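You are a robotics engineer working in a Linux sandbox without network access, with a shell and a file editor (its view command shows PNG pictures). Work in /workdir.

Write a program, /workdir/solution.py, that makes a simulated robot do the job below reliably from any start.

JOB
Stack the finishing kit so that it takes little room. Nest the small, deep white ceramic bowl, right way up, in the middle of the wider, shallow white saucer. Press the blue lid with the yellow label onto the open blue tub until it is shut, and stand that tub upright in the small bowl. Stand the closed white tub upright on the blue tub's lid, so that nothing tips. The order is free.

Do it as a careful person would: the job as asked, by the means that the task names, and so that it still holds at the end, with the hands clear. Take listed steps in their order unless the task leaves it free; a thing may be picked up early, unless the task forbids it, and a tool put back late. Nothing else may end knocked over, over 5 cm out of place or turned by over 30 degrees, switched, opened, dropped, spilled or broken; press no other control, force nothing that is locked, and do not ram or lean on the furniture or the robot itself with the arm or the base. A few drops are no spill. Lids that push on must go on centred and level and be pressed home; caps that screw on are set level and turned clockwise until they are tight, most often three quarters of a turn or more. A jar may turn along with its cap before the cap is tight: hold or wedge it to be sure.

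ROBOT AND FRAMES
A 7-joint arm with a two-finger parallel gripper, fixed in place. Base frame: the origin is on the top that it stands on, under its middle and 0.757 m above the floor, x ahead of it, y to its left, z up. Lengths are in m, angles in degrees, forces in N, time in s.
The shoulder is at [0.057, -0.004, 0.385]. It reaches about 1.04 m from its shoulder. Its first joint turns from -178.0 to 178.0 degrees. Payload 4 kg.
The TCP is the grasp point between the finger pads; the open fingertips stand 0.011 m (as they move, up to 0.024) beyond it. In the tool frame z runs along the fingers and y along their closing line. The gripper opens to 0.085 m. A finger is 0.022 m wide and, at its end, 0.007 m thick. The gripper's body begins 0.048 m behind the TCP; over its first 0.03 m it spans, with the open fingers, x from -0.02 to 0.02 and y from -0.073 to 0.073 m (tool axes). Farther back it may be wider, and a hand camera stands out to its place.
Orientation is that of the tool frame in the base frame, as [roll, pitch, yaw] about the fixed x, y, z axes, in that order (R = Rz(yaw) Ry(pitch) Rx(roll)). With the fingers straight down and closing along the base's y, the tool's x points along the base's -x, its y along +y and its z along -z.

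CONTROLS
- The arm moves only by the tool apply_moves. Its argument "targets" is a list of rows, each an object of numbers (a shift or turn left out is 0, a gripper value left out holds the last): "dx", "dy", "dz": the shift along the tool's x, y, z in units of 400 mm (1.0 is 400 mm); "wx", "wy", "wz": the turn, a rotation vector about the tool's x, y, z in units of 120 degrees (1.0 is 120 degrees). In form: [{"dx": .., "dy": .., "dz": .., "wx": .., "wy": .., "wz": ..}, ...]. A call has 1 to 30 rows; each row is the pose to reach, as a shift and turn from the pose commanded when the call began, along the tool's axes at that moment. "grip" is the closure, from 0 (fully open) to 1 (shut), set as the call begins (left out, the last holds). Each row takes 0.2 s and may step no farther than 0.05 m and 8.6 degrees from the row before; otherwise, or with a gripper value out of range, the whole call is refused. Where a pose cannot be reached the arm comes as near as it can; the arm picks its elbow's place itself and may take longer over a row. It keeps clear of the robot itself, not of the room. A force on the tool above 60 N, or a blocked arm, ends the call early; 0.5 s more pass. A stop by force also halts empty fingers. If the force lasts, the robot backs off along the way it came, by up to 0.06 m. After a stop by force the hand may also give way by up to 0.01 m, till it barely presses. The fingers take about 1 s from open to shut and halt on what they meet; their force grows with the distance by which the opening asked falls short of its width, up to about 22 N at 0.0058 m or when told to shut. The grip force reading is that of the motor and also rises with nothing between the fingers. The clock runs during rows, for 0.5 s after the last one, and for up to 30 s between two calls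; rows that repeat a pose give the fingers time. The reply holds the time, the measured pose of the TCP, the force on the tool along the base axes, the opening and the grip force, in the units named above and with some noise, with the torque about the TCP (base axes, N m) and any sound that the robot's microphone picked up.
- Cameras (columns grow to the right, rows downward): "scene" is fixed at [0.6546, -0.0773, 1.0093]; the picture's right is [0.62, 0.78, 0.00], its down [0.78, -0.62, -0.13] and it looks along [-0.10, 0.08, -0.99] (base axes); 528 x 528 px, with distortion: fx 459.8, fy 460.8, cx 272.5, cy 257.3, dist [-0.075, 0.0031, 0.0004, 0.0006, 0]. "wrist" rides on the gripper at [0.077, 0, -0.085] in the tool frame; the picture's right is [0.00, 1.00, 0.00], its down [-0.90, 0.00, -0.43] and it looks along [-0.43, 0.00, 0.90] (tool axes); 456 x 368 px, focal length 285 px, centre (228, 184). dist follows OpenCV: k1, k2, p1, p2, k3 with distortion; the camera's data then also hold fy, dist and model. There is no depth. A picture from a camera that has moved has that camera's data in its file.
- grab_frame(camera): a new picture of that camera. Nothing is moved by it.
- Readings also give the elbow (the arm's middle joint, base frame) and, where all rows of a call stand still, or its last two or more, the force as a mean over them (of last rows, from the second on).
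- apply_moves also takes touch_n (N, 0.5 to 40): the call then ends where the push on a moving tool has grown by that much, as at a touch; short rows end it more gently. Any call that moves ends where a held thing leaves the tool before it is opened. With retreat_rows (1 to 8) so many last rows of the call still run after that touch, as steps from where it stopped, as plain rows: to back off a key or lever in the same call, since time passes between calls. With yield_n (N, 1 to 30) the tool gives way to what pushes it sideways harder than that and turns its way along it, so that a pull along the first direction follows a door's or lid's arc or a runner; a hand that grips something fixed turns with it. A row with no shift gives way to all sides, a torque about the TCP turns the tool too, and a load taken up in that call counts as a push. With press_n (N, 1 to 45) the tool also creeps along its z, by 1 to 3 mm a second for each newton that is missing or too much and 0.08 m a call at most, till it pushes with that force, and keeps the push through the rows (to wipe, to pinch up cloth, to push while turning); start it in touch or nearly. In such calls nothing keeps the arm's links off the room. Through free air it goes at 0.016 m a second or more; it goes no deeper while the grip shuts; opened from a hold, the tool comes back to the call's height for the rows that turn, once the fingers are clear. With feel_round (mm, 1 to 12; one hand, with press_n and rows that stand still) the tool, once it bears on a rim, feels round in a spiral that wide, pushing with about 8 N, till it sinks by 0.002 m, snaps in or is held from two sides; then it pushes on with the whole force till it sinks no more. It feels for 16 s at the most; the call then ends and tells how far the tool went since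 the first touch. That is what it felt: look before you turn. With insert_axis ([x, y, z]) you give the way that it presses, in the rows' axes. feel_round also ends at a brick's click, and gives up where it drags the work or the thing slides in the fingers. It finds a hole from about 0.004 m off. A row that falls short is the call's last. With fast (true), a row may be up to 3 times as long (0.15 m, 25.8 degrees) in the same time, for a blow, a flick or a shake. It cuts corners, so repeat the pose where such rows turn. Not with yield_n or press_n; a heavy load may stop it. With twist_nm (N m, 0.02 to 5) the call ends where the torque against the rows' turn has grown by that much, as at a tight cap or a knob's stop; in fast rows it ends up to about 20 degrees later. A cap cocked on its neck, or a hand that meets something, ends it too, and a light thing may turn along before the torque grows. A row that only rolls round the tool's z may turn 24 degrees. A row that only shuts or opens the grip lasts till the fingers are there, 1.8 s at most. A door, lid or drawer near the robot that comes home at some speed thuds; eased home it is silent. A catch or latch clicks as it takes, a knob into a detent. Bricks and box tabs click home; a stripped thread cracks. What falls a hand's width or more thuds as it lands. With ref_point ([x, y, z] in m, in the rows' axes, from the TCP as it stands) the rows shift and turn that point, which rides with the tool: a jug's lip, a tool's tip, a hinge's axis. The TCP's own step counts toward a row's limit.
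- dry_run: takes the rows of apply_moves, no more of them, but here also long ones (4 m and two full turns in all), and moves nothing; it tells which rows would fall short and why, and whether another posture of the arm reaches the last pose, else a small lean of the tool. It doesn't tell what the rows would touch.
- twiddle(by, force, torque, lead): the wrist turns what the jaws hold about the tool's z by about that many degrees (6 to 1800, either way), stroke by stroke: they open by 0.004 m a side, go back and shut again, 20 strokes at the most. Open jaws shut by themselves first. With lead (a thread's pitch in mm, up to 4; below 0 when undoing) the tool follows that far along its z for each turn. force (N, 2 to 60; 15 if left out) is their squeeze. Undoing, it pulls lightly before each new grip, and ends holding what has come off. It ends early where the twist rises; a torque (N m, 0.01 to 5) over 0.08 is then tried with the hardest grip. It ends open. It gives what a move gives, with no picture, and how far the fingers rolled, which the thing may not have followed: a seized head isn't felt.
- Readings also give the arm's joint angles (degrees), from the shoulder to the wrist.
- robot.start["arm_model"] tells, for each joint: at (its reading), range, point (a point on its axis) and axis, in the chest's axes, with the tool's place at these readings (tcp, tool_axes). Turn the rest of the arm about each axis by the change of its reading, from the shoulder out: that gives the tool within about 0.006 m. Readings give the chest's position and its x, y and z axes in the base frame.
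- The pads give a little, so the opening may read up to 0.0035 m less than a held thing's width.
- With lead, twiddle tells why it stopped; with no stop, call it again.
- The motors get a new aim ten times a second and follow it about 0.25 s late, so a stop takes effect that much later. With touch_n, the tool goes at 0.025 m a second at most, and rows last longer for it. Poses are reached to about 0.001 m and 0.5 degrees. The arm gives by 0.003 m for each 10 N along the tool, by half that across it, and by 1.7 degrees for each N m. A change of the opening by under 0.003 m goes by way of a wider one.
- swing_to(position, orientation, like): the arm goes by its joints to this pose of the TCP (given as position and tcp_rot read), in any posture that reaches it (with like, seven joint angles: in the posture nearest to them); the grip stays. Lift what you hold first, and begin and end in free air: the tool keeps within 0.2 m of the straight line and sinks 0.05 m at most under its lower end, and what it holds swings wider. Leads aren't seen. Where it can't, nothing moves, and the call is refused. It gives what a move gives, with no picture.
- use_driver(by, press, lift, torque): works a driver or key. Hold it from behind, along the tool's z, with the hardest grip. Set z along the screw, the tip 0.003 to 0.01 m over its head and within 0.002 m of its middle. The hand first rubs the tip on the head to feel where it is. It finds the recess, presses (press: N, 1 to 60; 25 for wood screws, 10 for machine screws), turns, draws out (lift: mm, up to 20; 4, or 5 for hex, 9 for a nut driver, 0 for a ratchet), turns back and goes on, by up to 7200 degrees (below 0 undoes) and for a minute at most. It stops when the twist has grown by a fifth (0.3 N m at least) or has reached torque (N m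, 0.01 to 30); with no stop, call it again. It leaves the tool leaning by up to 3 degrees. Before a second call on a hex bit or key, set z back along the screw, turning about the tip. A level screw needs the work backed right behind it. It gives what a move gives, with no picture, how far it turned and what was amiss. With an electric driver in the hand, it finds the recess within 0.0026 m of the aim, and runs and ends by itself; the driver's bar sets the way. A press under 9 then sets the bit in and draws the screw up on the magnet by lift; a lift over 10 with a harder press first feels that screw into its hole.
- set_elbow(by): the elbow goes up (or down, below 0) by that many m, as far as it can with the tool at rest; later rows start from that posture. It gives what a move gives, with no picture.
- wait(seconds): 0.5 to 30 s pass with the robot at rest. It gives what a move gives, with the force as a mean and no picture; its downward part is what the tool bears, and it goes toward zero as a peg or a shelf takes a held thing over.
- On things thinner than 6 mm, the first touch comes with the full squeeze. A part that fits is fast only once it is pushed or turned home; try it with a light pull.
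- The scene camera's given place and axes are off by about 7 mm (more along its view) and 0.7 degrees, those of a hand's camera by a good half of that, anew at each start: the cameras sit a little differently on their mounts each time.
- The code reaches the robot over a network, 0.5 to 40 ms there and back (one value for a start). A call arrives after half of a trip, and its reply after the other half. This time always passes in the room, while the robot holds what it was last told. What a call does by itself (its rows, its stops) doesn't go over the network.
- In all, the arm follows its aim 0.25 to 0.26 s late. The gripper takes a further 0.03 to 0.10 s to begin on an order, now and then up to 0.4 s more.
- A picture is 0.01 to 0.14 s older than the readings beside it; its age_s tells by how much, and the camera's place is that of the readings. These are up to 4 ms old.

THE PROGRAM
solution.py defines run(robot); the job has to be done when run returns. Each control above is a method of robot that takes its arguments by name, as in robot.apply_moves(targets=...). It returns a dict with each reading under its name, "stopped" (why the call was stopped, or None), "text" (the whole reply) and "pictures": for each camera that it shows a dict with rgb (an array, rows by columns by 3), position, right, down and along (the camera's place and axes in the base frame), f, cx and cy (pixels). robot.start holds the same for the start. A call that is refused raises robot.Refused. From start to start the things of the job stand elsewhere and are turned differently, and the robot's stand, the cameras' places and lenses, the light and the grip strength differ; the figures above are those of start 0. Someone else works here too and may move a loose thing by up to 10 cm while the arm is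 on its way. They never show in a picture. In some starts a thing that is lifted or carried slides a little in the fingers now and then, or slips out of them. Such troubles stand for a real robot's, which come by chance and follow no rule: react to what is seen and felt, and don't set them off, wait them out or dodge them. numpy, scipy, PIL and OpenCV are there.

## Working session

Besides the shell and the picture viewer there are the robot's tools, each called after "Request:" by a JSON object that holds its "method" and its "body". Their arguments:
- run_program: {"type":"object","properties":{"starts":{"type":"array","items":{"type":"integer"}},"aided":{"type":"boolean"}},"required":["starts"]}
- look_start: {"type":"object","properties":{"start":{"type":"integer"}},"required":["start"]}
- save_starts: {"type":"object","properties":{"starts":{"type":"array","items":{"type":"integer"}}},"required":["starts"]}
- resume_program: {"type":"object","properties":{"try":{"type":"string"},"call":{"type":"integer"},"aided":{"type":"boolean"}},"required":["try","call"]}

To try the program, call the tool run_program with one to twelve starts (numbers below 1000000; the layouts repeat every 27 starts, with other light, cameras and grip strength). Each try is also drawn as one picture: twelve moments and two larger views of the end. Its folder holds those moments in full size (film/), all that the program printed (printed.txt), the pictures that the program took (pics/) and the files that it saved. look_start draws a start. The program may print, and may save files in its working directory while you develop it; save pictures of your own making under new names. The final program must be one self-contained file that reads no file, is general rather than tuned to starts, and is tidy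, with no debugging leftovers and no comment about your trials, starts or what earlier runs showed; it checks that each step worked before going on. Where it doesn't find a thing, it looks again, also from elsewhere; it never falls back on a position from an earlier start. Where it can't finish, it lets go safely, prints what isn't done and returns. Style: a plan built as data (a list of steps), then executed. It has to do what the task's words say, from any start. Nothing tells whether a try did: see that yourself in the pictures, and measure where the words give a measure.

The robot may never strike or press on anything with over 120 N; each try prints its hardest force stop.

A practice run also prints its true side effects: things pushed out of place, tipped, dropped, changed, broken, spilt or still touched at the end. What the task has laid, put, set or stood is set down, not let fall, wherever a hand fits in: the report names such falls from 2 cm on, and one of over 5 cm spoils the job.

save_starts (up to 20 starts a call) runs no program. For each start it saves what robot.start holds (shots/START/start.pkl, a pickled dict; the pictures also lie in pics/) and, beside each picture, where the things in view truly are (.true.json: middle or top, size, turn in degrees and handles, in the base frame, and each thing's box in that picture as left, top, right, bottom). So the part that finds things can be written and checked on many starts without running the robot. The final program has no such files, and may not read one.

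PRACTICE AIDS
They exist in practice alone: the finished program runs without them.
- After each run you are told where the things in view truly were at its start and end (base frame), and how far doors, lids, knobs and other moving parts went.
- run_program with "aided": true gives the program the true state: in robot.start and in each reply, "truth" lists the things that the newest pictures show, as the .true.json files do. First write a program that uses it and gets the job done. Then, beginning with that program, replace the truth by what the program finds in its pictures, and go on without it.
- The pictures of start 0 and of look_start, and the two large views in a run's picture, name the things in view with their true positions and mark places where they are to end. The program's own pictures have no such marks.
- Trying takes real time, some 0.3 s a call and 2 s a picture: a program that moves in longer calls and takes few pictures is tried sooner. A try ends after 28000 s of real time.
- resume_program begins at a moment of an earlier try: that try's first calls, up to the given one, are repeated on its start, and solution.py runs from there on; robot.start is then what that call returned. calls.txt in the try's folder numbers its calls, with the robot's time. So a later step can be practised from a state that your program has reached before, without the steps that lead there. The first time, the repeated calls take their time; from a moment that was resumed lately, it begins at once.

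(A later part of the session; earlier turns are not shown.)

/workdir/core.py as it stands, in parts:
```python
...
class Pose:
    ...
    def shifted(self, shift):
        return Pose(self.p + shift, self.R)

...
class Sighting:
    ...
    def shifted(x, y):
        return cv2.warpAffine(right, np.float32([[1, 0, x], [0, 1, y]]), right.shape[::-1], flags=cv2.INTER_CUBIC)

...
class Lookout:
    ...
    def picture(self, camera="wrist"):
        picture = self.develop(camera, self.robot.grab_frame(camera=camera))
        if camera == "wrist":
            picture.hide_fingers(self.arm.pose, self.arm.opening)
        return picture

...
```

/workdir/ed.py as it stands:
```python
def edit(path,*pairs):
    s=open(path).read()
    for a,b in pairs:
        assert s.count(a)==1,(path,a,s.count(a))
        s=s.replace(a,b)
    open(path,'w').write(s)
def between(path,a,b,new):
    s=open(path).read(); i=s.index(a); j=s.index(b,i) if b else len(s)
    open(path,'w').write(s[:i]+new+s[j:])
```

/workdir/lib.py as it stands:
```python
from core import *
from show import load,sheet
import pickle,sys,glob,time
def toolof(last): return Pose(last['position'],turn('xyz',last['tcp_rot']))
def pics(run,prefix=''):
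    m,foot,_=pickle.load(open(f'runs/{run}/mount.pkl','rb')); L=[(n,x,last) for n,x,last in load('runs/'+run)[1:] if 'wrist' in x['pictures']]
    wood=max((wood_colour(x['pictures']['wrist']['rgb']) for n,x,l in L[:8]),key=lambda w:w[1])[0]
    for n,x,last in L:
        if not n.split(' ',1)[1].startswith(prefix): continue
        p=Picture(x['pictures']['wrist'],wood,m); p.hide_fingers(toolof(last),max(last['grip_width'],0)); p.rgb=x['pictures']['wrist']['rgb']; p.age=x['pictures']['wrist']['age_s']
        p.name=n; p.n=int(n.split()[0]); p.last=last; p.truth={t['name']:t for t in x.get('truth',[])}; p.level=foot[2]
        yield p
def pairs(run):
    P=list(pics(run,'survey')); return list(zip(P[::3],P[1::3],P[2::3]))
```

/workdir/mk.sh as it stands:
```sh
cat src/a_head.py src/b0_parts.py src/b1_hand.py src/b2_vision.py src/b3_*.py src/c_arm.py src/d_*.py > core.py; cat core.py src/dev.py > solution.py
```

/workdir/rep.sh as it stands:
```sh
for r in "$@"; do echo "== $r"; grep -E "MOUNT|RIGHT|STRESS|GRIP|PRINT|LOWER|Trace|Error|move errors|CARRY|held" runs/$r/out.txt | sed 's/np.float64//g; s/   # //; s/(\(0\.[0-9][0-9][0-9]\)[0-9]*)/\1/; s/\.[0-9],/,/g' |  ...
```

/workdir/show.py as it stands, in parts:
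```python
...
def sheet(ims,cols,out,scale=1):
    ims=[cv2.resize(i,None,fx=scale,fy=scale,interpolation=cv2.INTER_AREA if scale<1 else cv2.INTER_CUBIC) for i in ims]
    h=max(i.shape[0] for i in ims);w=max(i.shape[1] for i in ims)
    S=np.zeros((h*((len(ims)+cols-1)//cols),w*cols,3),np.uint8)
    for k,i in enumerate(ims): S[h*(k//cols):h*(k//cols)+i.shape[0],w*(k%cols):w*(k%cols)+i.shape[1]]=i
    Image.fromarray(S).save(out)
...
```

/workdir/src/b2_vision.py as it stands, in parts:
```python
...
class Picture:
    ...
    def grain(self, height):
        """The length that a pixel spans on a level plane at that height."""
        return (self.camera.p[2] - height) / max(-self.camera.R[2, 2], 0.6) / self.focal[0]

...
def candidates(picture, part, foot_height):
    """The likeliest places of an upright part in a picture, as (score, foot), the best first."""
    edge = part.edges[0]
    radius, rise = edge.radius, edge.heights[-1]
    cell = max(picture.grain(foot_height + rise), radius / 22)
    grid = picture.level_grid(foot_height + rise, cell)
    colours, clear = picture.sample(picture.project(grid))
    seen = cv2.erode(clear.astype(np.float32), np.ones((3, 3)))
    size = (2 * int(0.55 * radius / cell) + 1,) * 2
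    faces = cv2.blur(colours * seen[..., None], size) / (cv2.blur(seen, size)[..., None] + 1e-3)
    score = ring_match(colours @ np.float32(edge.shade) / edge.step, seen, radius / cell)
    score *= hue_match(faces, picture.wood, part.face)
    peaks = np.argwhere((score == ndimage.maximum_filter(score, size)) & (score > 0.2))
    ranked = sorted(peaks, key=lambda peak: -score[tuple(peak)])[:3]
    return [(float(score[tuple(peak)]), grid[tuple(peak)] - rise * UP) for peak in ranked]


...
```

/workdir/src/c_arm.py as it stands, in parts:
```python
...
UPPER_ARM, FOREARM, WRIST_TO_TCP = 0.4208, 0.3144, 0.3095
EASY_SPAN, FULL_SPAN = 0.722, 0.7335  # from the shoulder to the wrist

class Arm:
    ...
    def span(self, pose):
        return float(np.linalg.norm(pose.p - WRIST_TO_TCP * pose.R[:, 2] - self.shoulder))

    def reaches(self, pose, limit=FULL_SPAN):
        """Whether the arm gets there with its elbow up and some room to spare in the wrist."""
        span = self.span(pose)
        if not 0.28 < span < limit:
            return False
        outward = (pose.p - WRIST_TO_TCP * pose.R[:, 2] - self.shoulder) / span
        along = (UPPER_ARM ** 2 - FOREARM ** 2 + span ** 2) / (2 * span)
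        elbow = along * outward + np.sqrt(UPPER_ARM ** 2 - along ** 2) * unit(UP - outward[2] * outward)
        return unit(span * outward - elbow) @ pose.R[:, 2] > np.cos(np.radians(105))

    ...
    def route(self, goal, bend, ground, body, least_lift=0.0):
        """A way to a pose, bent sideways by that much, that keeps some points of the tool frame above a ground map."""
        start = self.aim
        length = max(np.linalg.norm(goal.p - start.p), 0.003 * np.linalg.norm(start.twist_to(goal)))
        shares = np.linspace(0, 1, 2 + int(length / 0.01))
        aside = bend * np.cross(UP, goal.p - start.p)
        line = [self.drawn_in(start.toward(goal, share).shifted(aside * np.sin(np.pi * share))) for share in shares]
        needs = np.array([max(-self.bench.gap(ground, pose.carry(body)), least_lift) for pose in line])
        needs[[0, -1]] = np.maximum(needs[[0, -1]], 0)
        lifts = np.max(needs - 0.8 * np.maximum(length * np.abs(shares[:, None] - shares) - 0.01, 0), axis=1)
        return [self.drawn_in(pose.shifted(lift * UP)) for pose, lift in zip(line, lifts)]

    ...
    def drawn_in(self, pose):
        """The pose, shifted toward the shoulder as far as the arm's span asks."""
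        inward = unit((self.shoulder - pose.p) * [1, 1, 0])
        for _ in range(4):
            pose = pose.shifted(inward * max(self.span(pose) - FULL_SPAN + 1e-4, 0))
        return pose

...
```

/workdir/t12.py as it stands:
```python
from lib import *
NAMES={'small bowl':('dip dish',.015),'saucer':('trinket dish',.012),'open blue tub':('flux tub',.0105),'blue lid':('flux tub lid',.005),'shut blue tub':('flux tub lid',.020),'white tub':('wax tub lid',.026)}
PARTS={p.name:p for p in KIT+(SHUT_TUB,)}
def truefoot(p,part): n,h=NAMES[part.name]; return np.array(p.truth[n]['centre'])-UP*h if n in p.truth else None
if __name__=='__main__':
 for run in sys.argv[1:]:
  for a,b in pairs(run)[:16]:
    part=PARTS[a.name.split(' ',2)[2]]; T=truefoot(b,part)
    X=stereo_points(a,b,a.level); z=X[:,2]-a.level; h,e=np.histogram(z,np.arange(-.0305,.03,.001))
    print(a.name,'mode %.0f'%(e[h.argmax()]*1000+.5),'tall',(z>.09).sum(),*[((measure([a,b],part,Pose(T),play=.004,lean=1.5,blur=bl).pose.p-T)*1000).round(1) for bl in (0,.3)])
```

Request:
{"method": "run_program", "body": {"starts": [118,125,127,129,128], "aided": true}}

```text
start 118: the program crashed; ended at 432 s after 218 calls; force stops 0; side effects: wax tub tipped; picture: runs/015_start118/film.png
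truly, at the start (base frame, m): dip dish middle [0.91, -0.091, 0.015], turned -49.0 degrees; trinket dish middle [0.677, -0.023, 0.012], turned 77.0 degrees; flux tub middle [0.693, 0.23, 0.011], turned 169.0 degrees; wax tub middle [0.38, 0.0, 0.014], turned 0.0 degrees; flux tub lid middle [0.67, 0.17, 0.005], turned 0.0 degrees; guitar pick middle [0.521, 0.188, 0.004], turned 40.0 degrees; guitar jack plug middle [0.505, 0.474, 0.01], turned 0.0 degrees; tailpiece middle [0.252, 0.44, 0.076], slid to 0.0 (shut -0.003, open 0.003); rosewood offcut middle [0.69, 0.32, 0.004], turned -4.0 degrees; wax tub lid middle [0.38, 0.0, 0.026], turned 0.0 degrees; input jack plug middle [0.648, 0.652, 0.199], turned 0.0 degrees
truly, at the end (base frame, m): dip dish middle [0.676, -0.024, 0.023], turned -54.0 degrees; trinket dish middle [0.677, -0.023, 0.012], turned 77.0 degrees; wax tub middle [0.532, 0.03, 0.018], turned -167.0 degrees; flux tub lid middle [0.676, -0.024, 0.036], turned -36.0 degrees; wax tub lid middle [0.532, 0.03, 0.005], turned -167.0 degrees; guitar pick middle [0.521, 0.188, 0.004], turned 40.0 degrees; brown flux dauber middle [0.835, 0.165, 0.035], turned 0.0 degrees; rosewood offcut middle [0.69, 0.32, 0.004], turned -4.0 degrees; wiring jig middle [0.84, 0.25, 0.018], turned 8.0 degrees; guitar jack plug middle [0.505, 0.474, 0.01], turned 0.0 degrees
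truly, parts that move: tailpiece slides from -3 (shut) to 3 (open) mm: 0 at the start, 0 to 0 on the way, 0 at the end
Trying again: stress drop.
Trying again: the fingers did not close on the small bowl.
Trying again: stress drop.
Traceback (most recent call last):
  File "solution.py", line 1301, in run
    try: _run(spy)
         ~~~~^^^^^
  File "solution.py", line 1220, in run
    job.work()
    ~~~~~~~~^^
  File "solution.py", line 1207, in work
    self.advance()
    ~~~~~~~~~~~~^^
  File "solution.py", line 1184, in advance
    self.handler.right(step.part, step.grip)
    ~~~~~~~~~~~~~~~~~~^^^^^^^^^^^^^^^^^^^^^^
  File "solution.py", line 1091, in right
    self.pick(part, grip, tool, heading)
    ~~~~~~~~~^^^^^^^^^^^^^^^^^^^^^^^^^^^
  File "solution.py", line 986, in pick
    self.relook(part, 0.003)
    ~~~~~~~~~~~^^^^^^^^^^^^^
  File "solution.py", line 964, in relook
    pose = self.lookout.find_again([picture], part)
  File "solution.py", line 850, in find_again
    pose = sight(pictures, part, itertools.chain([was], search(pictures[0], part, [was.p[2]])), **unsure).pose
           ~~~~~^^^^^^^^^^^^^^^^^^^^^^^^^^^^^^^^^^^^^^^^^^^^^^^^^^^^^^^^^^^^^^^^^^^^^^^^^^^^^^^^^^^^^^^^^
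  File "solution.py", line 1264, in w
    r=fn(*a,**k); after(r,*a,**k); return r
  File "solution.py", line 469, in sight
    for guess in guesses:
                 ^^^^^^^
  File "solution.py", line 436, in search
    yield from (Pose(foot) for score, foot in candidates(picture, part, height)[:2] if score > 0.35)
                                              ~~~~~~~~~~^^^^^^^^^^^^^^^^^^^^^^^
  File "solution.py", line 331, in candidates
    colours, clear = picture.sample(picture.project(grid))
                     ~~~~~~~~~~~~~~^^^^^^^^^^^^^^^^^^^^^^^
  File "solution.py", line 275, in sample
    colours = cv2.remap(self.colours, pixels, None, cv2.INTER_CUBIC, borderMode=cv2.BORDER_REPLICATE)
cv2.error: OpenCV(4.12.0) /io/opencv/modules/imgproc/src/imgwarp.cpp:1703: error: (-215:Assertion failed) !_map1.empty() in function 'remap'

start 125: the program ran to its end; ended at 467 s after 253 calls; force stops 0; side effects: none; picture: runs/015_start125/film.png
truly, at the start (base frame, m): dip dish middle [0.862, -0.036, 0.015], turned 55.0 degrees; trinket dish middle [0.674, -0.018, 0.012], turned -111.0 degrees; flux tub middle [0.837, 0.237, 0.011], turned -33.0 degrees; wax tub middle [0.48, 0.0, 0.014], turned 0.0 degrees; flux tub lid middle [0.77, 0.17, 0.005], turned 0.0 degrees; bass tailpiece stud middle [0.348, 0.398, 0.079], turned to -0.0 degrees (shut -720.0, open 720.0); tailpiece middle [0.352, 0.44, 0.076], slid to 0.0 (shut -0.003, open 0.003); treble tailpiece stud middle [0.355, 0.482, 0.079], turned to -0.0 degrees (shut -720.0, open 720.0); electric guitar middle [0.008, 0.467, 0.047], turned -5.0 degrees; guitar strap middle [0.248, 0.309, 0.009]; guitar volume knob middle [0.376, 0.52, 0.078], turned to 300.0 degrees (shut 0.0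, open 300.0); notched straightedge middle [0.212, 0.279, 0.004], turned -15.0 degrees; guitar tone knob middle [0.353, 0.565, 0.074], turned to 300.0 degrees (shut 0.0, open 300.0); guitar bass-cut knob middle [0.413, 0.559, 0.071], turned to 0.0 degrees (shut 0.0, open 300.0); capo lever middle [0.092, 0.273, 0.01], turned to -0.0 degrees (shut 0.0, open 25.0); capo middle [0.093, 0.277, 0.011], turned -15.0 degrees
truly, at the end (base frame, m): dip dish middle [0.673, -0.013, 0.023], turned 26.0 degrees; trinket dish middle [0.673, -0.014, 0.012], turned -112.0 degrees; wax tub lid middle [0.674, -0.013, 0.067], turned -1.0 degrees; guitar pick middle [0.621, 0.188, 0.004], turned 40.0 degrees; brown flux dauber middle [0.935, 0.165, 0.035], turned 0.0 degrees
truly, parts that move: bass tailpiece stud turns from -720 (shut) to 720 (open) degrees: -0 at the start, -0 to -0 on the way, -0 at the end; tailpiece slides from -3 (shut) to 3 (open) mm: 0 at the start, 0 to 0 on the way, 0 at the end; treble tailpiece stud turns from -720 (shut) to 720 (open) degrees: -0 at the start, -0 to -0 on the way, -0 at the end; guitar volume knob turns from 0 (shut) to 300 (open) degrees: 300 at the start, 300 to 300 on the way, 300 at the end; guitar tone knob turns from 0 (shut) to 300 (open) degrees: 300 at the start, 300 to 300 on the way, 300 at the end; guitar bass-cut knob turns from 0 (shut) to 300 (open) degrees: 0 at the start, 0 to 0 on the way, 0 at the end; capo lever turns from 0 (shut) to 25 (open) degrees: -0 at the start, -0 to -0 on the way, -0 at the end; amplifier gain knob turns from 0 (shut) to 270 (open) degrees: 135 at the start, 135 to 135 on the way, 135 at the end
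Trying again: stress drop.
Trying again: stress drop.

start 127: the program crashed; ended at 574 s after 291 calls; force stops 0; side effects: wax tub tipped; wax tub was dropped, not set down; picture: runs/015_start127/film.png
truly, at the start (base frame, m): dip dish middle [0.768, -0.083, 0.015], turned 96.0 degrees; trinket dish middle [0.602, -0.016, 0.012], turned 118.0 degrees; flux tub middle [0.804, 0.236, 0.011], turned 14.0 degrees; wax tub middle [0.48, 0.0, 0.014], turned 0.0 degrees; flux tub lid middle [0.77, 0.17, 0.005], turned 0.0 degrees; bass tailpiece stud middle [0.348, 0.398, 0.079], turned to -0.0 degrees (shut -720.0, open 720.0); tailpiece middle [0.352, 0.44, 0.076], slid to 0.0 (shut -0.003, open 0.003); treble tailpiece stud middle [0.355, 0.482, 0.079], turned to -0.0 degrees (shut -720.0, open 720.0); guitar volume knob middle [0.376, 0.52, 0.078], turned to 300.0 degrees (shut 0.0, open 300.0); guitar strap middle [0.248, 0.309, 0.009]; electric guitar middle [0.008, 0.467, 0.047], turned -5.0 degrees; guitar bass-cut knob middle [0.413, 0.559, 0.071], turned to 0.0 degrees (shut 0.0, open 300.0); guitar pick middle [0.621, 0.188, 0.004], turned 40.0 degrees; guitar tone knob middle [0.353, 0.565, 0.074], turned to 300.0 degrees (shut 0.0, open 300.0); notched straightedge middle [0.212, 0.279, 0.004], turned -15.0 degrees; guitar jack plug middle [0.605, 0.474, 0.01], turned 0.0 degrees
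truly, at the end (base frame, m): dip dish middle [0.601, -0.017, 0.023], turned 93.0 degrees; trinket dish middle [0.602, -0.016, 0.012], turned 118.0 degrees; wax tub middle [0.454, -0.048, 0.018], turned -168.0 degrees; flux tub lid middle [0.603, -0.017, 0.036], turned -95.0 degrees; wax tub lid middle [0.454, -0.048, 0.005], turned -168.0 degrees; guitar pick middle [0.621, 0.188, 0.004], turned 40.0 degrees; notched straightedge middle [0.212, 0.279, 0.004], turned -15.0 degrees; guitar strap middle [0.248, 0.309, 0.009]
truly, parts that move: bass tailpiece stud turns from -720 (shut) to 720 (open) degrees: -0 at the start, -0 to -0 on the way, -0 at the end; tailpiece slides from -3 (shut) to 3 (open) mm: 0 at the start, 0 to 0 on the way, 0 at the end; treble tailpiece stud turns from -720 (shut) to 720 (open) degrees: -0 at the start, -0 to -0 on the way, -0 at the end; guitar volume knob turns from 0 (shut) to 300 (open) degrees: 300 at the start, 300 to 300 on the way, 300 at the end; guitar bass-cut knob turns from 0 (shut) to 300 (open) degrees: 0 at the start, 0 to 0 on the way, 0 at the end; guitar tone knob turns from 0 (shut) to 300 (open) degrees: 300 at the start, 300 to 300 on the way, 300 at the end
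Trying again: stress drop.
Trying again: stress drop.
Trying again: stress drop.
Trying again: a move ended early (out of reach).
Traceback (most recent call last):
  File "solution.py", line 1301, in run
    try: _run(spy)
         ~~~~^^^^^
  File "solution.py", line 1220, in run
    job.work()
    ~~~~~~~~^^
  File "solution.py", line 1207, in work
    self.advance()
    ~~~~~~~~~~~~^^
  File "solution.py", line 1184, in advance
    self.handler.right(step.part, step.grip)
    ~~~~~~~~~~~~~~~~~~^^^^^^^^^^^^^^^^^^^^^^
  File "solution.py", line 1091, in right
    self.pick(part, grip, tool, heading)
    ~~~~~~~~~^^^^^^^^^^^^^^^^^^^^^^^^^^^
  File "solution.py", line 982, in pick
    self.relook(part, 0.003)
    ~~~~~~~~~~~^^^^^^^^^^^^^
  File "solution.py", line 964, in relook
    pose = self.lookout.find_again([picture], part)
  File "solution.py", line 850, in find_again
    pose = sight(pictures, part, itertools.chain([was], search(pictures[0], part, [was.p[2]])), **unsure).pose
           ~~~~~^^^^^^^^^^^^^^^^^^^^^^^^^^^^^^^^^^^^^^^^^^^^^^^^^^^^^^^^^^^^^^^^^^^^^^^^^^^^^^^^^^^^^^^^^
  File "solution.py", line 1264, in w
    r=fn(*a,**k); after(r,*a,**k); return r
  File "solution.py", line 469, in sight
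    for guess in guesses:
                 ^^^^^^^
  File "solution.py", line 436, in search
    yield from (Pose(foot) for score, foot in candidates(picture, part, height)[:2] if score > 0.35)
                                              ~~~~~~~~~~^^^^^^^^^^^^^^^^^^^^^^^
  File "solution.py", line 331, in candidates
    colours, clear = picture.sample(picture.project(grid))
                     ~~~~~~~~~~~~~~^^^^^^^^^^^^^^^^^^^^^^^
  File "solution.py", line 275, in sample
    colours = cv2.remap(self.colours, pixels, None, cv2.INTER_CUBIC, borderMode=cv2.BORDER_REPLICATE)
cv2.error: OpenCV(4.12.0) /io/opencv/modules/imgproc/src/imgwarp.cpp:1703: error: (-215:Assertion failed) !_map1.empty() in function 'remap'

start 129: the program ran to its end; ended at 569 s after 312 calls; force stops 0; side effects: none; picture: runs/015_start129/film.png
truly, at the start (base frame, m): dip dish middle [0.871, -0.109, 0.015], turned -23.0 degrees; trinket dish middle [0.694, -0.008, 0.012], turned -92.0 degrees; flux tub middle [0.838, 0.163, 0.011], turned -107.0 degrees; wax tub middle [0.48, 0.0, 0.014], turned 0.0 degrees; flux tub lid middle [0.77, 0.17, 0.005], turned 0.0 degrees; wax tub lid middle [0.48, 0.0, 0.026], turned 0.0 degrees
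truly, at the end (base frame, m): dip dish middle [0.693, -0.015, 0.023], turned -18.0 degrees; trinket dish middle [0.693, -0.014, 0.012], turned -92.0 degrees; flux tub lid middle [0.695, -0.012, 0.036], turned 5.0 degrees; wax tub lid middle [0.695, -0.013, 0.067], turned -9.0 degrees; guitar pick middle [0.621, 0.188, 0.004], turned 40.0 degrees; brown flux dauber middle [0.935, 0.165, 0.035], turned 0.0 degrees
truly, parts that move: bass tailpiece stud turns from -720 (shut) to 720 (open) degrees: -0 at the start, -0 to -0 on the way, -0 at the end; tailpiece slides from -3 (shut) to 3 (open) mm: 0 at the start, 0 to 0 on the way, 0 at the end; treble tailpiece stud turns from -720 (shut) to 720 (open) degrees: -0 at the start, -0 to -0 on the way, -0 at the end
Trying again: stress drop.
Trying again: stress drop.
Trying again: stress drop.

start 128: the program ran to its end; ended at 600 s after 324 calls; force stops 0; side effects: none; picture: runs/015_start128/film.png
truly, at the start (base frame, m): dip dish middle [0.963, -0.016, 0.015], turned 92.0 degrees; trinket dish middle [0.695, -0.072, 0.012], turned 170.0 degrees; flux tub middle [0.713, 0.239, 0.011], turned 45.0 degrees; flux tub lid middle [0.67, 0.17, 0.005], turned 0.0 degrees; guitar pick middle [0.521, 0.188, 0.004], turned 40.0 degrees; rosewood offcut middle [0.69, 0.32, 0.004], turned -4.0 degrees; wax tub lid middle [0.38, 0.0, 0.026], turned 0.0 degrees; brown flux dauber middle [0.835, 0.165, 0.035], turned 0.0 degrees; guitar jack plug middle [0.505, 0.474, 0.01], turned 0.0 degrees; wiring jig middle [0.84, 0.25, 0.018], turned 8.0 degrees; microfibre cloth middle [0.707, 0.478, 0.003]; bass tailpiece stud middle [0.248, 0.398, 0.079], turned to -0.0 degrees (shut -720.0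, open 720.0); tailpiece middle [0.252, 0.44, 0.076], slid to 0.0 (shut -0.003, open 0.003)
truly, at the end (base frame, m): dip dish middle [0.696, -0.075, 0.023], turned -7.0 degrees; trinket dish middle [0.696, -0.076, 0.012], turned 170.0 degrees; flux tub lid middle [0.696, -0.075, 0.036], turned -21.0 degrees; wax tub lid middle [0.696, -0.074, 0.067], turned 141.0 degrees; brown flux dauber middle [0.835, 0.165, 0.035], turned 0.0 degrees; guitar pick middle [0.521, 0.188, 0.004], turned 40.0 degrees
truly, parts that move: bass tailpiece stud turns from -720 (shut) to 720 (open) degrees: -0 at the start, -0 to -0 on the way, -0 at the end; tailpiece slides from -3 (shut) to 3 (open) mm: 0 at the start, 0 to 0 on the way, 0 at the end
Trying again: stress drop.
Trying again: the small bowl is not where it was.
Trying again: a move ended early (stopped in row 9: the held thing left the tool; the commanded pose is now the measured one).
Trying again: stress drop.
```

```bash
cd /workdir && W=170 sh rep.sh 015_start118 015_start125 015_start127 015_start129 015_start128 | grep -E "==|RIGHT|STRESS|PRINT"; for r in 118 127; do echo; tac runs/015_start$r/trace.txt | sed -n '/^ *[0-9]* \(pic\|apply\)/,$p' | head -22 | tac | cut -c1-210; done
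```

```text
== 015_start118
46 STRESS drop small bowl -0.024 [645, -27, 48.3]
48 PRINT Trying again: stress drop.
65 PRINT Trying again: the fingers did not close on the small bowl.
194 STRESS drop white tub -0.001 [625, -21, 82.4]
196 PRINT Trying again: stress drop.
211 RIGHT cost 1.47 lean -38 heading 28 end -16 end lean 72 tilt 70 [533, 29, 0.1]
== 015_start125
81 STRESS drop blue lid -0.051 [772, 181, 22.1]
83 PRINT Trying again: stress drop.
151 STRESS drop shut blue tub 0.018 [639, -10, 68.3]
153 PRINT Trying again: stress drop.
162 RIGHT cost 0.37 lean -2 heading -0 end -35 end lean 52 tilt 0 [558, -45, -0.1]
== 015_start127
81 STRESS drop blue lid 0.015 [769, 223, 39.2]
83 PRINT Trying again: stress drop.
92 RIGHT cost 2.30 lean 50 heading 15 end 17 end lean 18 tilt 0 [736, 212, -0.2]
170 STRESS drop shut blue tub 0.009 [558, -16, 56.9]
172 PRINT Trying again: stress drop.
181 RIGHT cost 1.66 lean 6 heading 10 end -72 end lean -52 tilt 0 [517, -97, -0.2]
258 STRESS drop white tub -0.025 [532, -26, 60.8]
260 PRINT Trying again: stress drop.
275 RIGHT cost 3.81 lean 62 heading 39 end -65 end lean -48 tilt 70 [444, -32, -0.2]
277 PRINT Trying again: a move ended early (out of reach).
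286 RIGHT cost 1.49 lean -38 heading -31 end -35 end lean 72 tilt 70 [470, -36, -0.2]
== 015_start129
81 STRESS drop blue lid 0.029 [814, 157, 31.6]
83 PRINT Trying again: stress drop.
92 RIGHT cost 1.08 lean 38 heading 9 end 3 end lean 3 tilt 0 [754, 158, -0.1]
172 STRESS drop shut blue tub -0.005 [640, -13, 61.0]
174 PRINT Trying again: stress drop.
195 RIGHT cost 1.29 lean 42 heading 354 end 1 end lean -22 tilt 0 [565, 12, -0.1]
271 STRESS drop white tub -0.067 [587, 58, 24.9]
273 PRINT Trying again: stress drop.
== 015_start128
45 STRESS drop small bowl -0.051 [684, -14, 52.2]
47 PRINT Trying again: stress drop.
56 RIGHT cost 1.08 lean 10 heading 283 end 9 end lean -23 tilt 0 [582, 82, 0.3]
65 PRINT Trying again: the small bowl is not where it was.
80 RIGHT cost 1.08 lean -2 heading 98 end 0 end lean 32 tilt 0 [556, 2, 0.3]
191 PRINT Trying again: a move ended early (stopped in row 9: the held thing left the tool; the commanded pose is now the measured one).
260 STRESS drop white tub -0.004 [644, -69, 62.5]
262 PRINT Trying again: stress drop.
271 RIGHT cost 1.35 lean 18 heading 298 end 14 end lean -34 tilt 0 [575, -54, 0.3]

205 pic wrist survey white tub
   # 205 locate recognise white tub [534.6, 28.0, -3.0] tilt 1.4 err [3.1, -2.3, 18.0] tt 180 [(0.97, 0.7), (0.64, 1.0), (0.0, 0.0)]
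   # 205 locate recognise white tub [533.4, 28.6, 32.2] tilt 179.6 err [1.2, -1.5, 1.2] tt 180 [(0.65, 1.0), (0.68, 1.0), (0.89, 1.0), (0.81, 1.0), (0.86, 1.0), (0.54, 1.0), (0.0, 0.0), (0.0, 0.0), (0.0, 0.0), 
206 apply t401.6 [0.4948, 0.0512, 0.2449] F [-0.7, -0.8, -0.1] w 0.0853  q [-20, 23, -35, 122, 44, 22, -46] 
207 pic wrist survey white tub
208 apply t403.2 [0.4968, 0.0338, 0.2448] F [0.3, 0.3, -0.3] w 0.0853  q [-24, 23, -36, 122, 43, 22, -42] 
209 pic wrist survey white tub
210 apply t405.0 [0.4983, 0.0015, 0.2453] F [-0.6, 0.0, -0.9] w 0.0853  q [-31, 24, -39, 122, 41, 22, -35] 
211 pic wrist survey white tub
   # 211 locate recognise white tub NONE [(0.91, 1.0), (0.32, 1.0), (0.96, 1.0), (0.11, 0.36)]
   # 211 locate recognise white tub [531.2, 28.9, 28.7] tilt 175.6 err [1.2, -1.0, -2.2] tt 180 [(0.95, 1.0), (0.93, 1.0), (0.92, 1.0), (0.97, 1.0), (0.95, 1.0), (0.95, 1.0), (0.95, 1.0), (0.93, 1.0), (0.95, 1.
   # 211 DONE? stand the white tub on the blue tub False
   # 211 RIGHT cost 1.47 lean -38 heading 28 end -16 end lean 72 tilt 70 [533.1, 29.0, 0.1]
212 apply t422.4 [0.4984, 0.0015, 0.2454] F [0.5, 0.1, 0.4] w 0.0585 {'grip': 0.32} q [-31, 24, -39, 122, 41, 22, -35] 
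213 apply t426.2 [0.5575, 0.0422, 0.0838] F [0.3, -0.3, 0.8] w 0.0585  q [1, 79, -32, 44, 37, 101, 1] 
214 pic wrist relook white tub
   # 214 relook find_again white tub [533.7, 29.0, 30.8] tilt 178.2 err [1.0, -1.4, -0.2] tt 180 [(0.96, 1.0), (1.0, 1.0)]
215 apply t428.7 [0.5388, 0.0309, 0.0453] F [0.2, -0.4, 0.4] w 0.0585  q [0, 80, -32, 50, 39, 95, -1] 
216 pic wrist relook white tub
   # 216 relook find_again white tub [533.5, 28.6, 30.6] tilt 177.5 err [0.4, -1.7, -0.4] tt 180 [(0.94, 1.0)]
217 apply t431.7 [0.5387, 0.0313, 0.0245] F [0.3, 0.6, -0.2] w 0.0585 {'touch_n': 3} q [0, 82, -32, 49, 39, 94, 0] 
218 pic wrist relook white tub

276 apply t533.6 [0.4164, -0.0706, 0.2452] F [-0.7, -1.2, 0.2] w 0.0584 {'grip': 0.32} q [-31, 12, -20, 135, 12, 12, -7] 
277 apply t535.5 [0.4162, -0.0728, 0.2028] F [0.7, -0.8, -0.6] w 0.0584  q [-52, 25, -33, 145, 10, -13, 16] ['out of reach, approached as far as the arm can: row 5 (row 5: joint 4 at its end (1 is at the should
   # 277 PRINT Trying again: a move ended early (out of reach).
278 apply t537.2 [0.4163, -0.0728, 0.2028] F [-0.3, 0.3, 0.0] w 0.0706 {'grip': 0.17} q [-52, 25, -33, 145, 10, -13, 16] 
279 apply t540.4 [0.4176, -0.0712, 0.2633] F [-1.1, -0.1, 0.3] w 0.0706  q [-75, 18, -59, 139, 12, 4, 11] 
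280 apply t542.5 [0.4213, -0.0187, 0.2438] F [0.4, -0.2, 0.4] w 0.0706  q [-14, 12, -14, 135, 24, 13, -29] 
281 apply t544.4 [0.4213, -0.0187, 0.2437] F [-0.1, 0.6, 0.7] w 0.0852 {'grip': 0.0} q [-14, 12, -14, 135, 24, 13, -29] 
282 pic wrist survey white tub
283 apply t546.0 [0.4208, -0.0385, 0.2448] F [-0.6, 0.2, 0.0] w 0.0852  q [-21, 12, -18, 135, 21, 13, -22] 
284 pic wrist survey white tub
285 apply t547.8 [0.417, -0.07, 0.2459] F [-0.3, 0.4, 0.7] w 0.0852  q [-33, 12, -24, 134, 16, 13, -11] 
286 pic wrist survey white tub
   # 286 locate recognise white tub NONE [(0.97, 1.0), (0.21, 1.0), (0.04, 0.4), (0.94, 1.0), (0.0, 0.0)]
   # 286 locate recognise white tub [453.6, -49.0, 28.2] tilt 177.1 err [0.8, -1.6, -2.7] tt 180 [(0.55, 1.0), (0.2, 1.0), (0.2, 1.0), (0.97, 1.0), (0.25, 1.0), (0.22, 1.0), (0.17, 0.58), (0.32, 0.32), (0.23, 0
   # 286 DONE? stand the white tub on the blue tub False
   # 286 RIGHT cost 1.49 lean -38 heading -31 end -35 end lean 72 tilt 70 [470.0, -36.7, -0.2]
287 apply t567.3 [0.4172, -0.0703, 0.2457] F [0.3, 0.2, -0.2] w 0.0584 {'grip': 0.32} q [-33, 12, -23, 135, 17, 12, -11] 
288 apply t571.0 [0.4787, -0.0645, 0.0833] F [1.0, 0.4, -0.5] w 0.0584  q [-23, 67, -15, 69, 3, 80, -20] 
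289 pic wrist relook white tub
   # 289 relook find_again white tub [455.1, -49.5, 31.0] tilt 178.6 err [0.6, -1.1, -0.0] tt 180 [(0.95, 1.0), (0.98, 1.0)]
290 apply t573.5 [0.4613, -0.0526, 0.0468] F [-0.9, 0.5, -0.3] w 0.0584  q [-22, 70, -15, 73, 3, 74, -20] 
291 pic wrist relook white tub
```

```bash
cd /workdir && export OMP_NUM_THREADS=1 OPENBLAS_NUM_THREADS=1 && python3 - <<'E'
from t12 import *
ims=[]
for run,ns in (('015_start118',(214,216,218)),('015_start127',(275,289,291))):
    for p in pics(run):
        if p.n in ns: ims.append(p.rgb)
sheet(ims,3,'v/a.png',.9)
E
grep -B3 -A12 "STRESS drop white" runs/015_start127/trace.txt | cut -c1-200 | tail -14; sed -n '/# 56 RIGHT/,/# 80 RIGHT/p' runs/015_start128/trace.txt | cut -c1-190 | head -20
```

```text
   # 258 CARRY z [74.5, 73.7, 91.5] bend -12.4
   # 258 STRESS drop white tub -0.025 [532.2, -26.4, 60.8]
259 apply t484.2 [0.532, -0.0252, 0.0953] F [-0.3, 0.5, -0.6] w 0.0543 {'grip': 0.37} q [-11, 48, -12, 100, 17, 33, -20] 
260 apply t486.3 [0.532, -0.0253, 0.0953] F [0.0, 0.0, -0.7] w 0.0001 {'grip': 1.0} q [-11, 48, -12, 100, 17, 33, -20] 
   # 260 PRINT Trying again: stress drop.
261 apply t488.2 [0.532, -0.0253, 0.0952] F [-0.1, -0.5, -0.2] w 0.0122 {'grip': 0.86} q [-11, 48, -12, 100, 17, 33, -20] 
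262 apply t491.4 [0.5337, -0.0258, 0.1563] F [-0.2, -0.2, -0.7] w 0.0122  q [-13, 41, -15, 99, 15, 41, -18] 
263 apply t493.5 [0.4979, 0.0024, 0.2134] F [0.0, 0.4, 0.2] w 0.0122  q [-3, 23, -6, 125, 23, 10, -27] 
264 apply t496.0 [0.4976, 0.0025, 0.2137] F [0.8, 0.2, -0.8] w 0.0852 {'grip': 0.0} q [-3, 23, -6, 125, 23, 11, -27] 
265 pic wrist survey white tub
266 apply t497.6 [0.4957, -0.0167, 0.214] F [0.2, 1.0, -0.2] w 0.0852  q [-8, 23, -8, 125, 23, 10, -23] 
267 pic wrist survey white tub
268 apply t499.4 [0.4949, -0.0486, 0.214] F [0.2, -0.5, 1.0] w 0.0852  q [-17, 23, -13, 125, 22, 11, -18] 
269 pic wrist survey white tub
   # 56 RIGHT cost 1.08 lean 10 heading 283 end 9 end lean -23 tilt 0 [582.8, 82.3, 0.3]
57 apply t125.1 [0.6471, -0.0392, 0.2138] F [-1.3, 0.2, 0.0] w 0.0218 {'grip': 0.74} q [-27, 43, -38, 96, 48, 34, -35] 
58 apply t129.5 [0.7221, 0.0306, 0.1219] F [-0.1, 0.3, -0.7] w 0.0218  q [5, 80, -16, 16, 26, 96, -86] 
59 pic wrist relook small bowl
   # 59 relook find_again small bowl [676.6, -3.2, 15.0] tilt 34.0 err [-0.2, -0.0, 2.4] tt 33 [(0.96, 0.93)]
60 apply t131.9 [0.7161, 0.0226, 0.0786] F [0.1, -0.9, 0.1] w 0.0218  q [4, 81, -15, 23, 26, 89, -87] 
61 pic wrist relook small bowl
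   # 61 relook find_again small bowl [675.9, -2.9, 13.9] tilt 33.8 err [-0.8, 0.2, 1.4] tt 33 [(0.94, 0.88)]
62 apply t134.8 [0.7156, 0.0231, 0.0568] F [-0.3, 0.0, -0.6] w 0.0218 {'touch_n': 3} q [4, 83, -15, 23, 26, 87, -88] 
63 pic wrist relook small bowl
   # 63 relook find_again small bowl [675.6, -2.9, 13.7] tilt 33.9 err [-1.1, 0.3, 1.2] tt 33 [(0.91, 0.81)]
64 apply t136.9 [0.7159, 0.0234, 0.0571] F [-0.7, 1.6, 2.2] w 0.0034 {'grip': 1.0} q [4, 83, -15, 22, 26, 88, -88] 
65 pic wrist relook small bowl
   # 65 relook find_again small bowl [703.1, -65.4, 18.7] tilt 3.9 err [27.0, -63.0, 3.7] tt 30 [(0.58, 0.67), (0.71, 0.62), (0.34, 0.65)]
   # 65 PRINT Trying again: the small bowl is not where it was.
66 apply t139.4 [0.7159, 0.0233, 0.0571] F [-0.7, -0.4, 0.1] w 0.0149 {'grip': 0.82} q [4, 83, -15, 22, 26, 88, -88] 
67 apply t142.5 [0.7159, 0.0233, 0.1172] F [-0.1, 0.0, -0.8] w 0.0149  q [4, 78, -14, 22, 25, 92, -87] 
68 apply t146.7 [0.6697, -0.0368, 0.2317] F [0.2, -0.7, 0.6] w 0.0149  q [-24, 43, -36, 90, 45, 38, -38] 
69 apply t149.2 [0.6697, -0.0366, 0.2315] F [-0.4, 0.9, -0.1] w 0.0854 {'grip': 0.0} q [-24, 43, -36, 90, 45, 38, -37] 
70 pic wrist survey small bowl
```

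View /workdir/v/a.png

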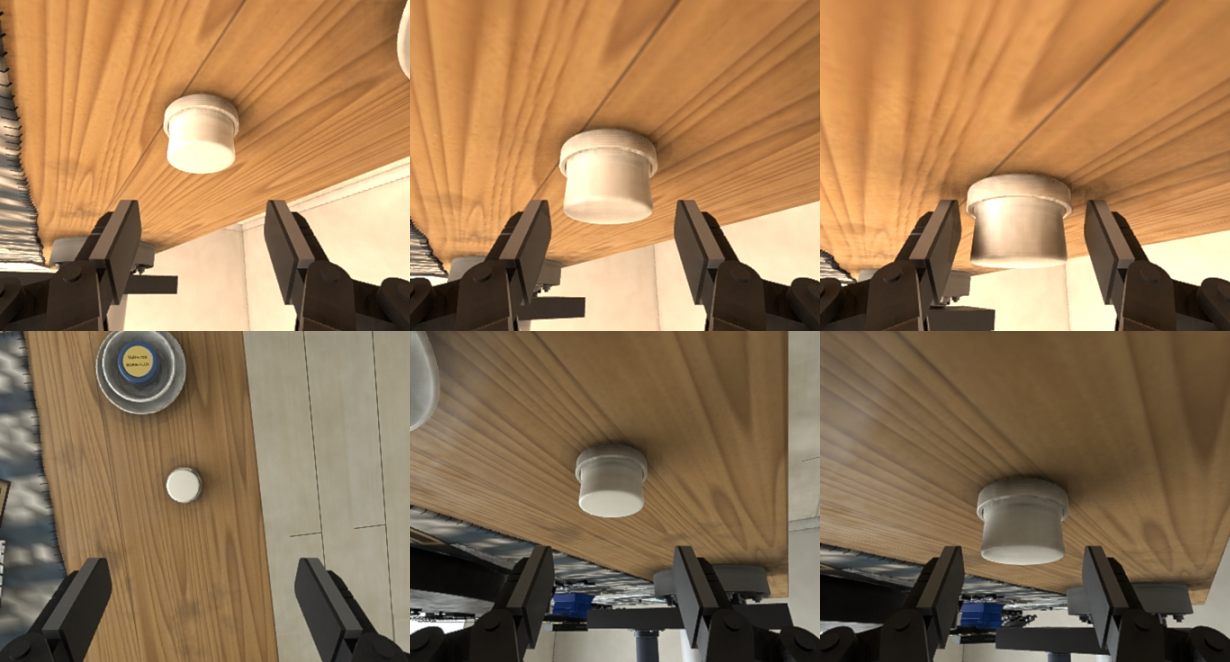

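```bash
cd /workdir && export OMP_NUM_THREADS=1 OPENBLAS_NUM_THREADS=1 && python3 - <<'E'
from ed import *
edit('src/b2_vision.py',('''    cell = max(picture.grain(foot_height + rise), radius / 22)
''','''    if picture.camera.p[2] < foot_height + rise + 0.04:
        return []
    cell = max(picture.grain(foot_height + rise), radius / 22)
'''))
s=open('src/c_arm.py').read().replace('drawn_in','in_span'); open('src/c_arm.py','w').write(s)
edit('src/c_arm.py',("EASY_SPAN, FULL_SPAN = 0.722, 0.7335","LEAST_SPAN, EASY_SPAN, FULL_SPAN = 0.27, 0.722, 0.7335"),
("        if not 0.28 < span < limit:","        if not LEAST_SPAN < span < limit:"),
('''        """The pose, shifted toward the shoulder as far as the arm's span asks."""''','''        """The pose, shifted toward the shoulder or away from it as far as the arm's span asks."""'''),
('''            pose = pose.shifted(inward * max(self.span(pose) - FULL_SPAN + 1e-4, 0))
''','''            span = self.span(pose)
            pose = pose.shifted(inward * (span - np.clip(span, LEAST_SPAN + 1e-3, FULL_SPAN - 1e-4)))
'''))
E
sh mk.sh
```

```text
(no output)
```

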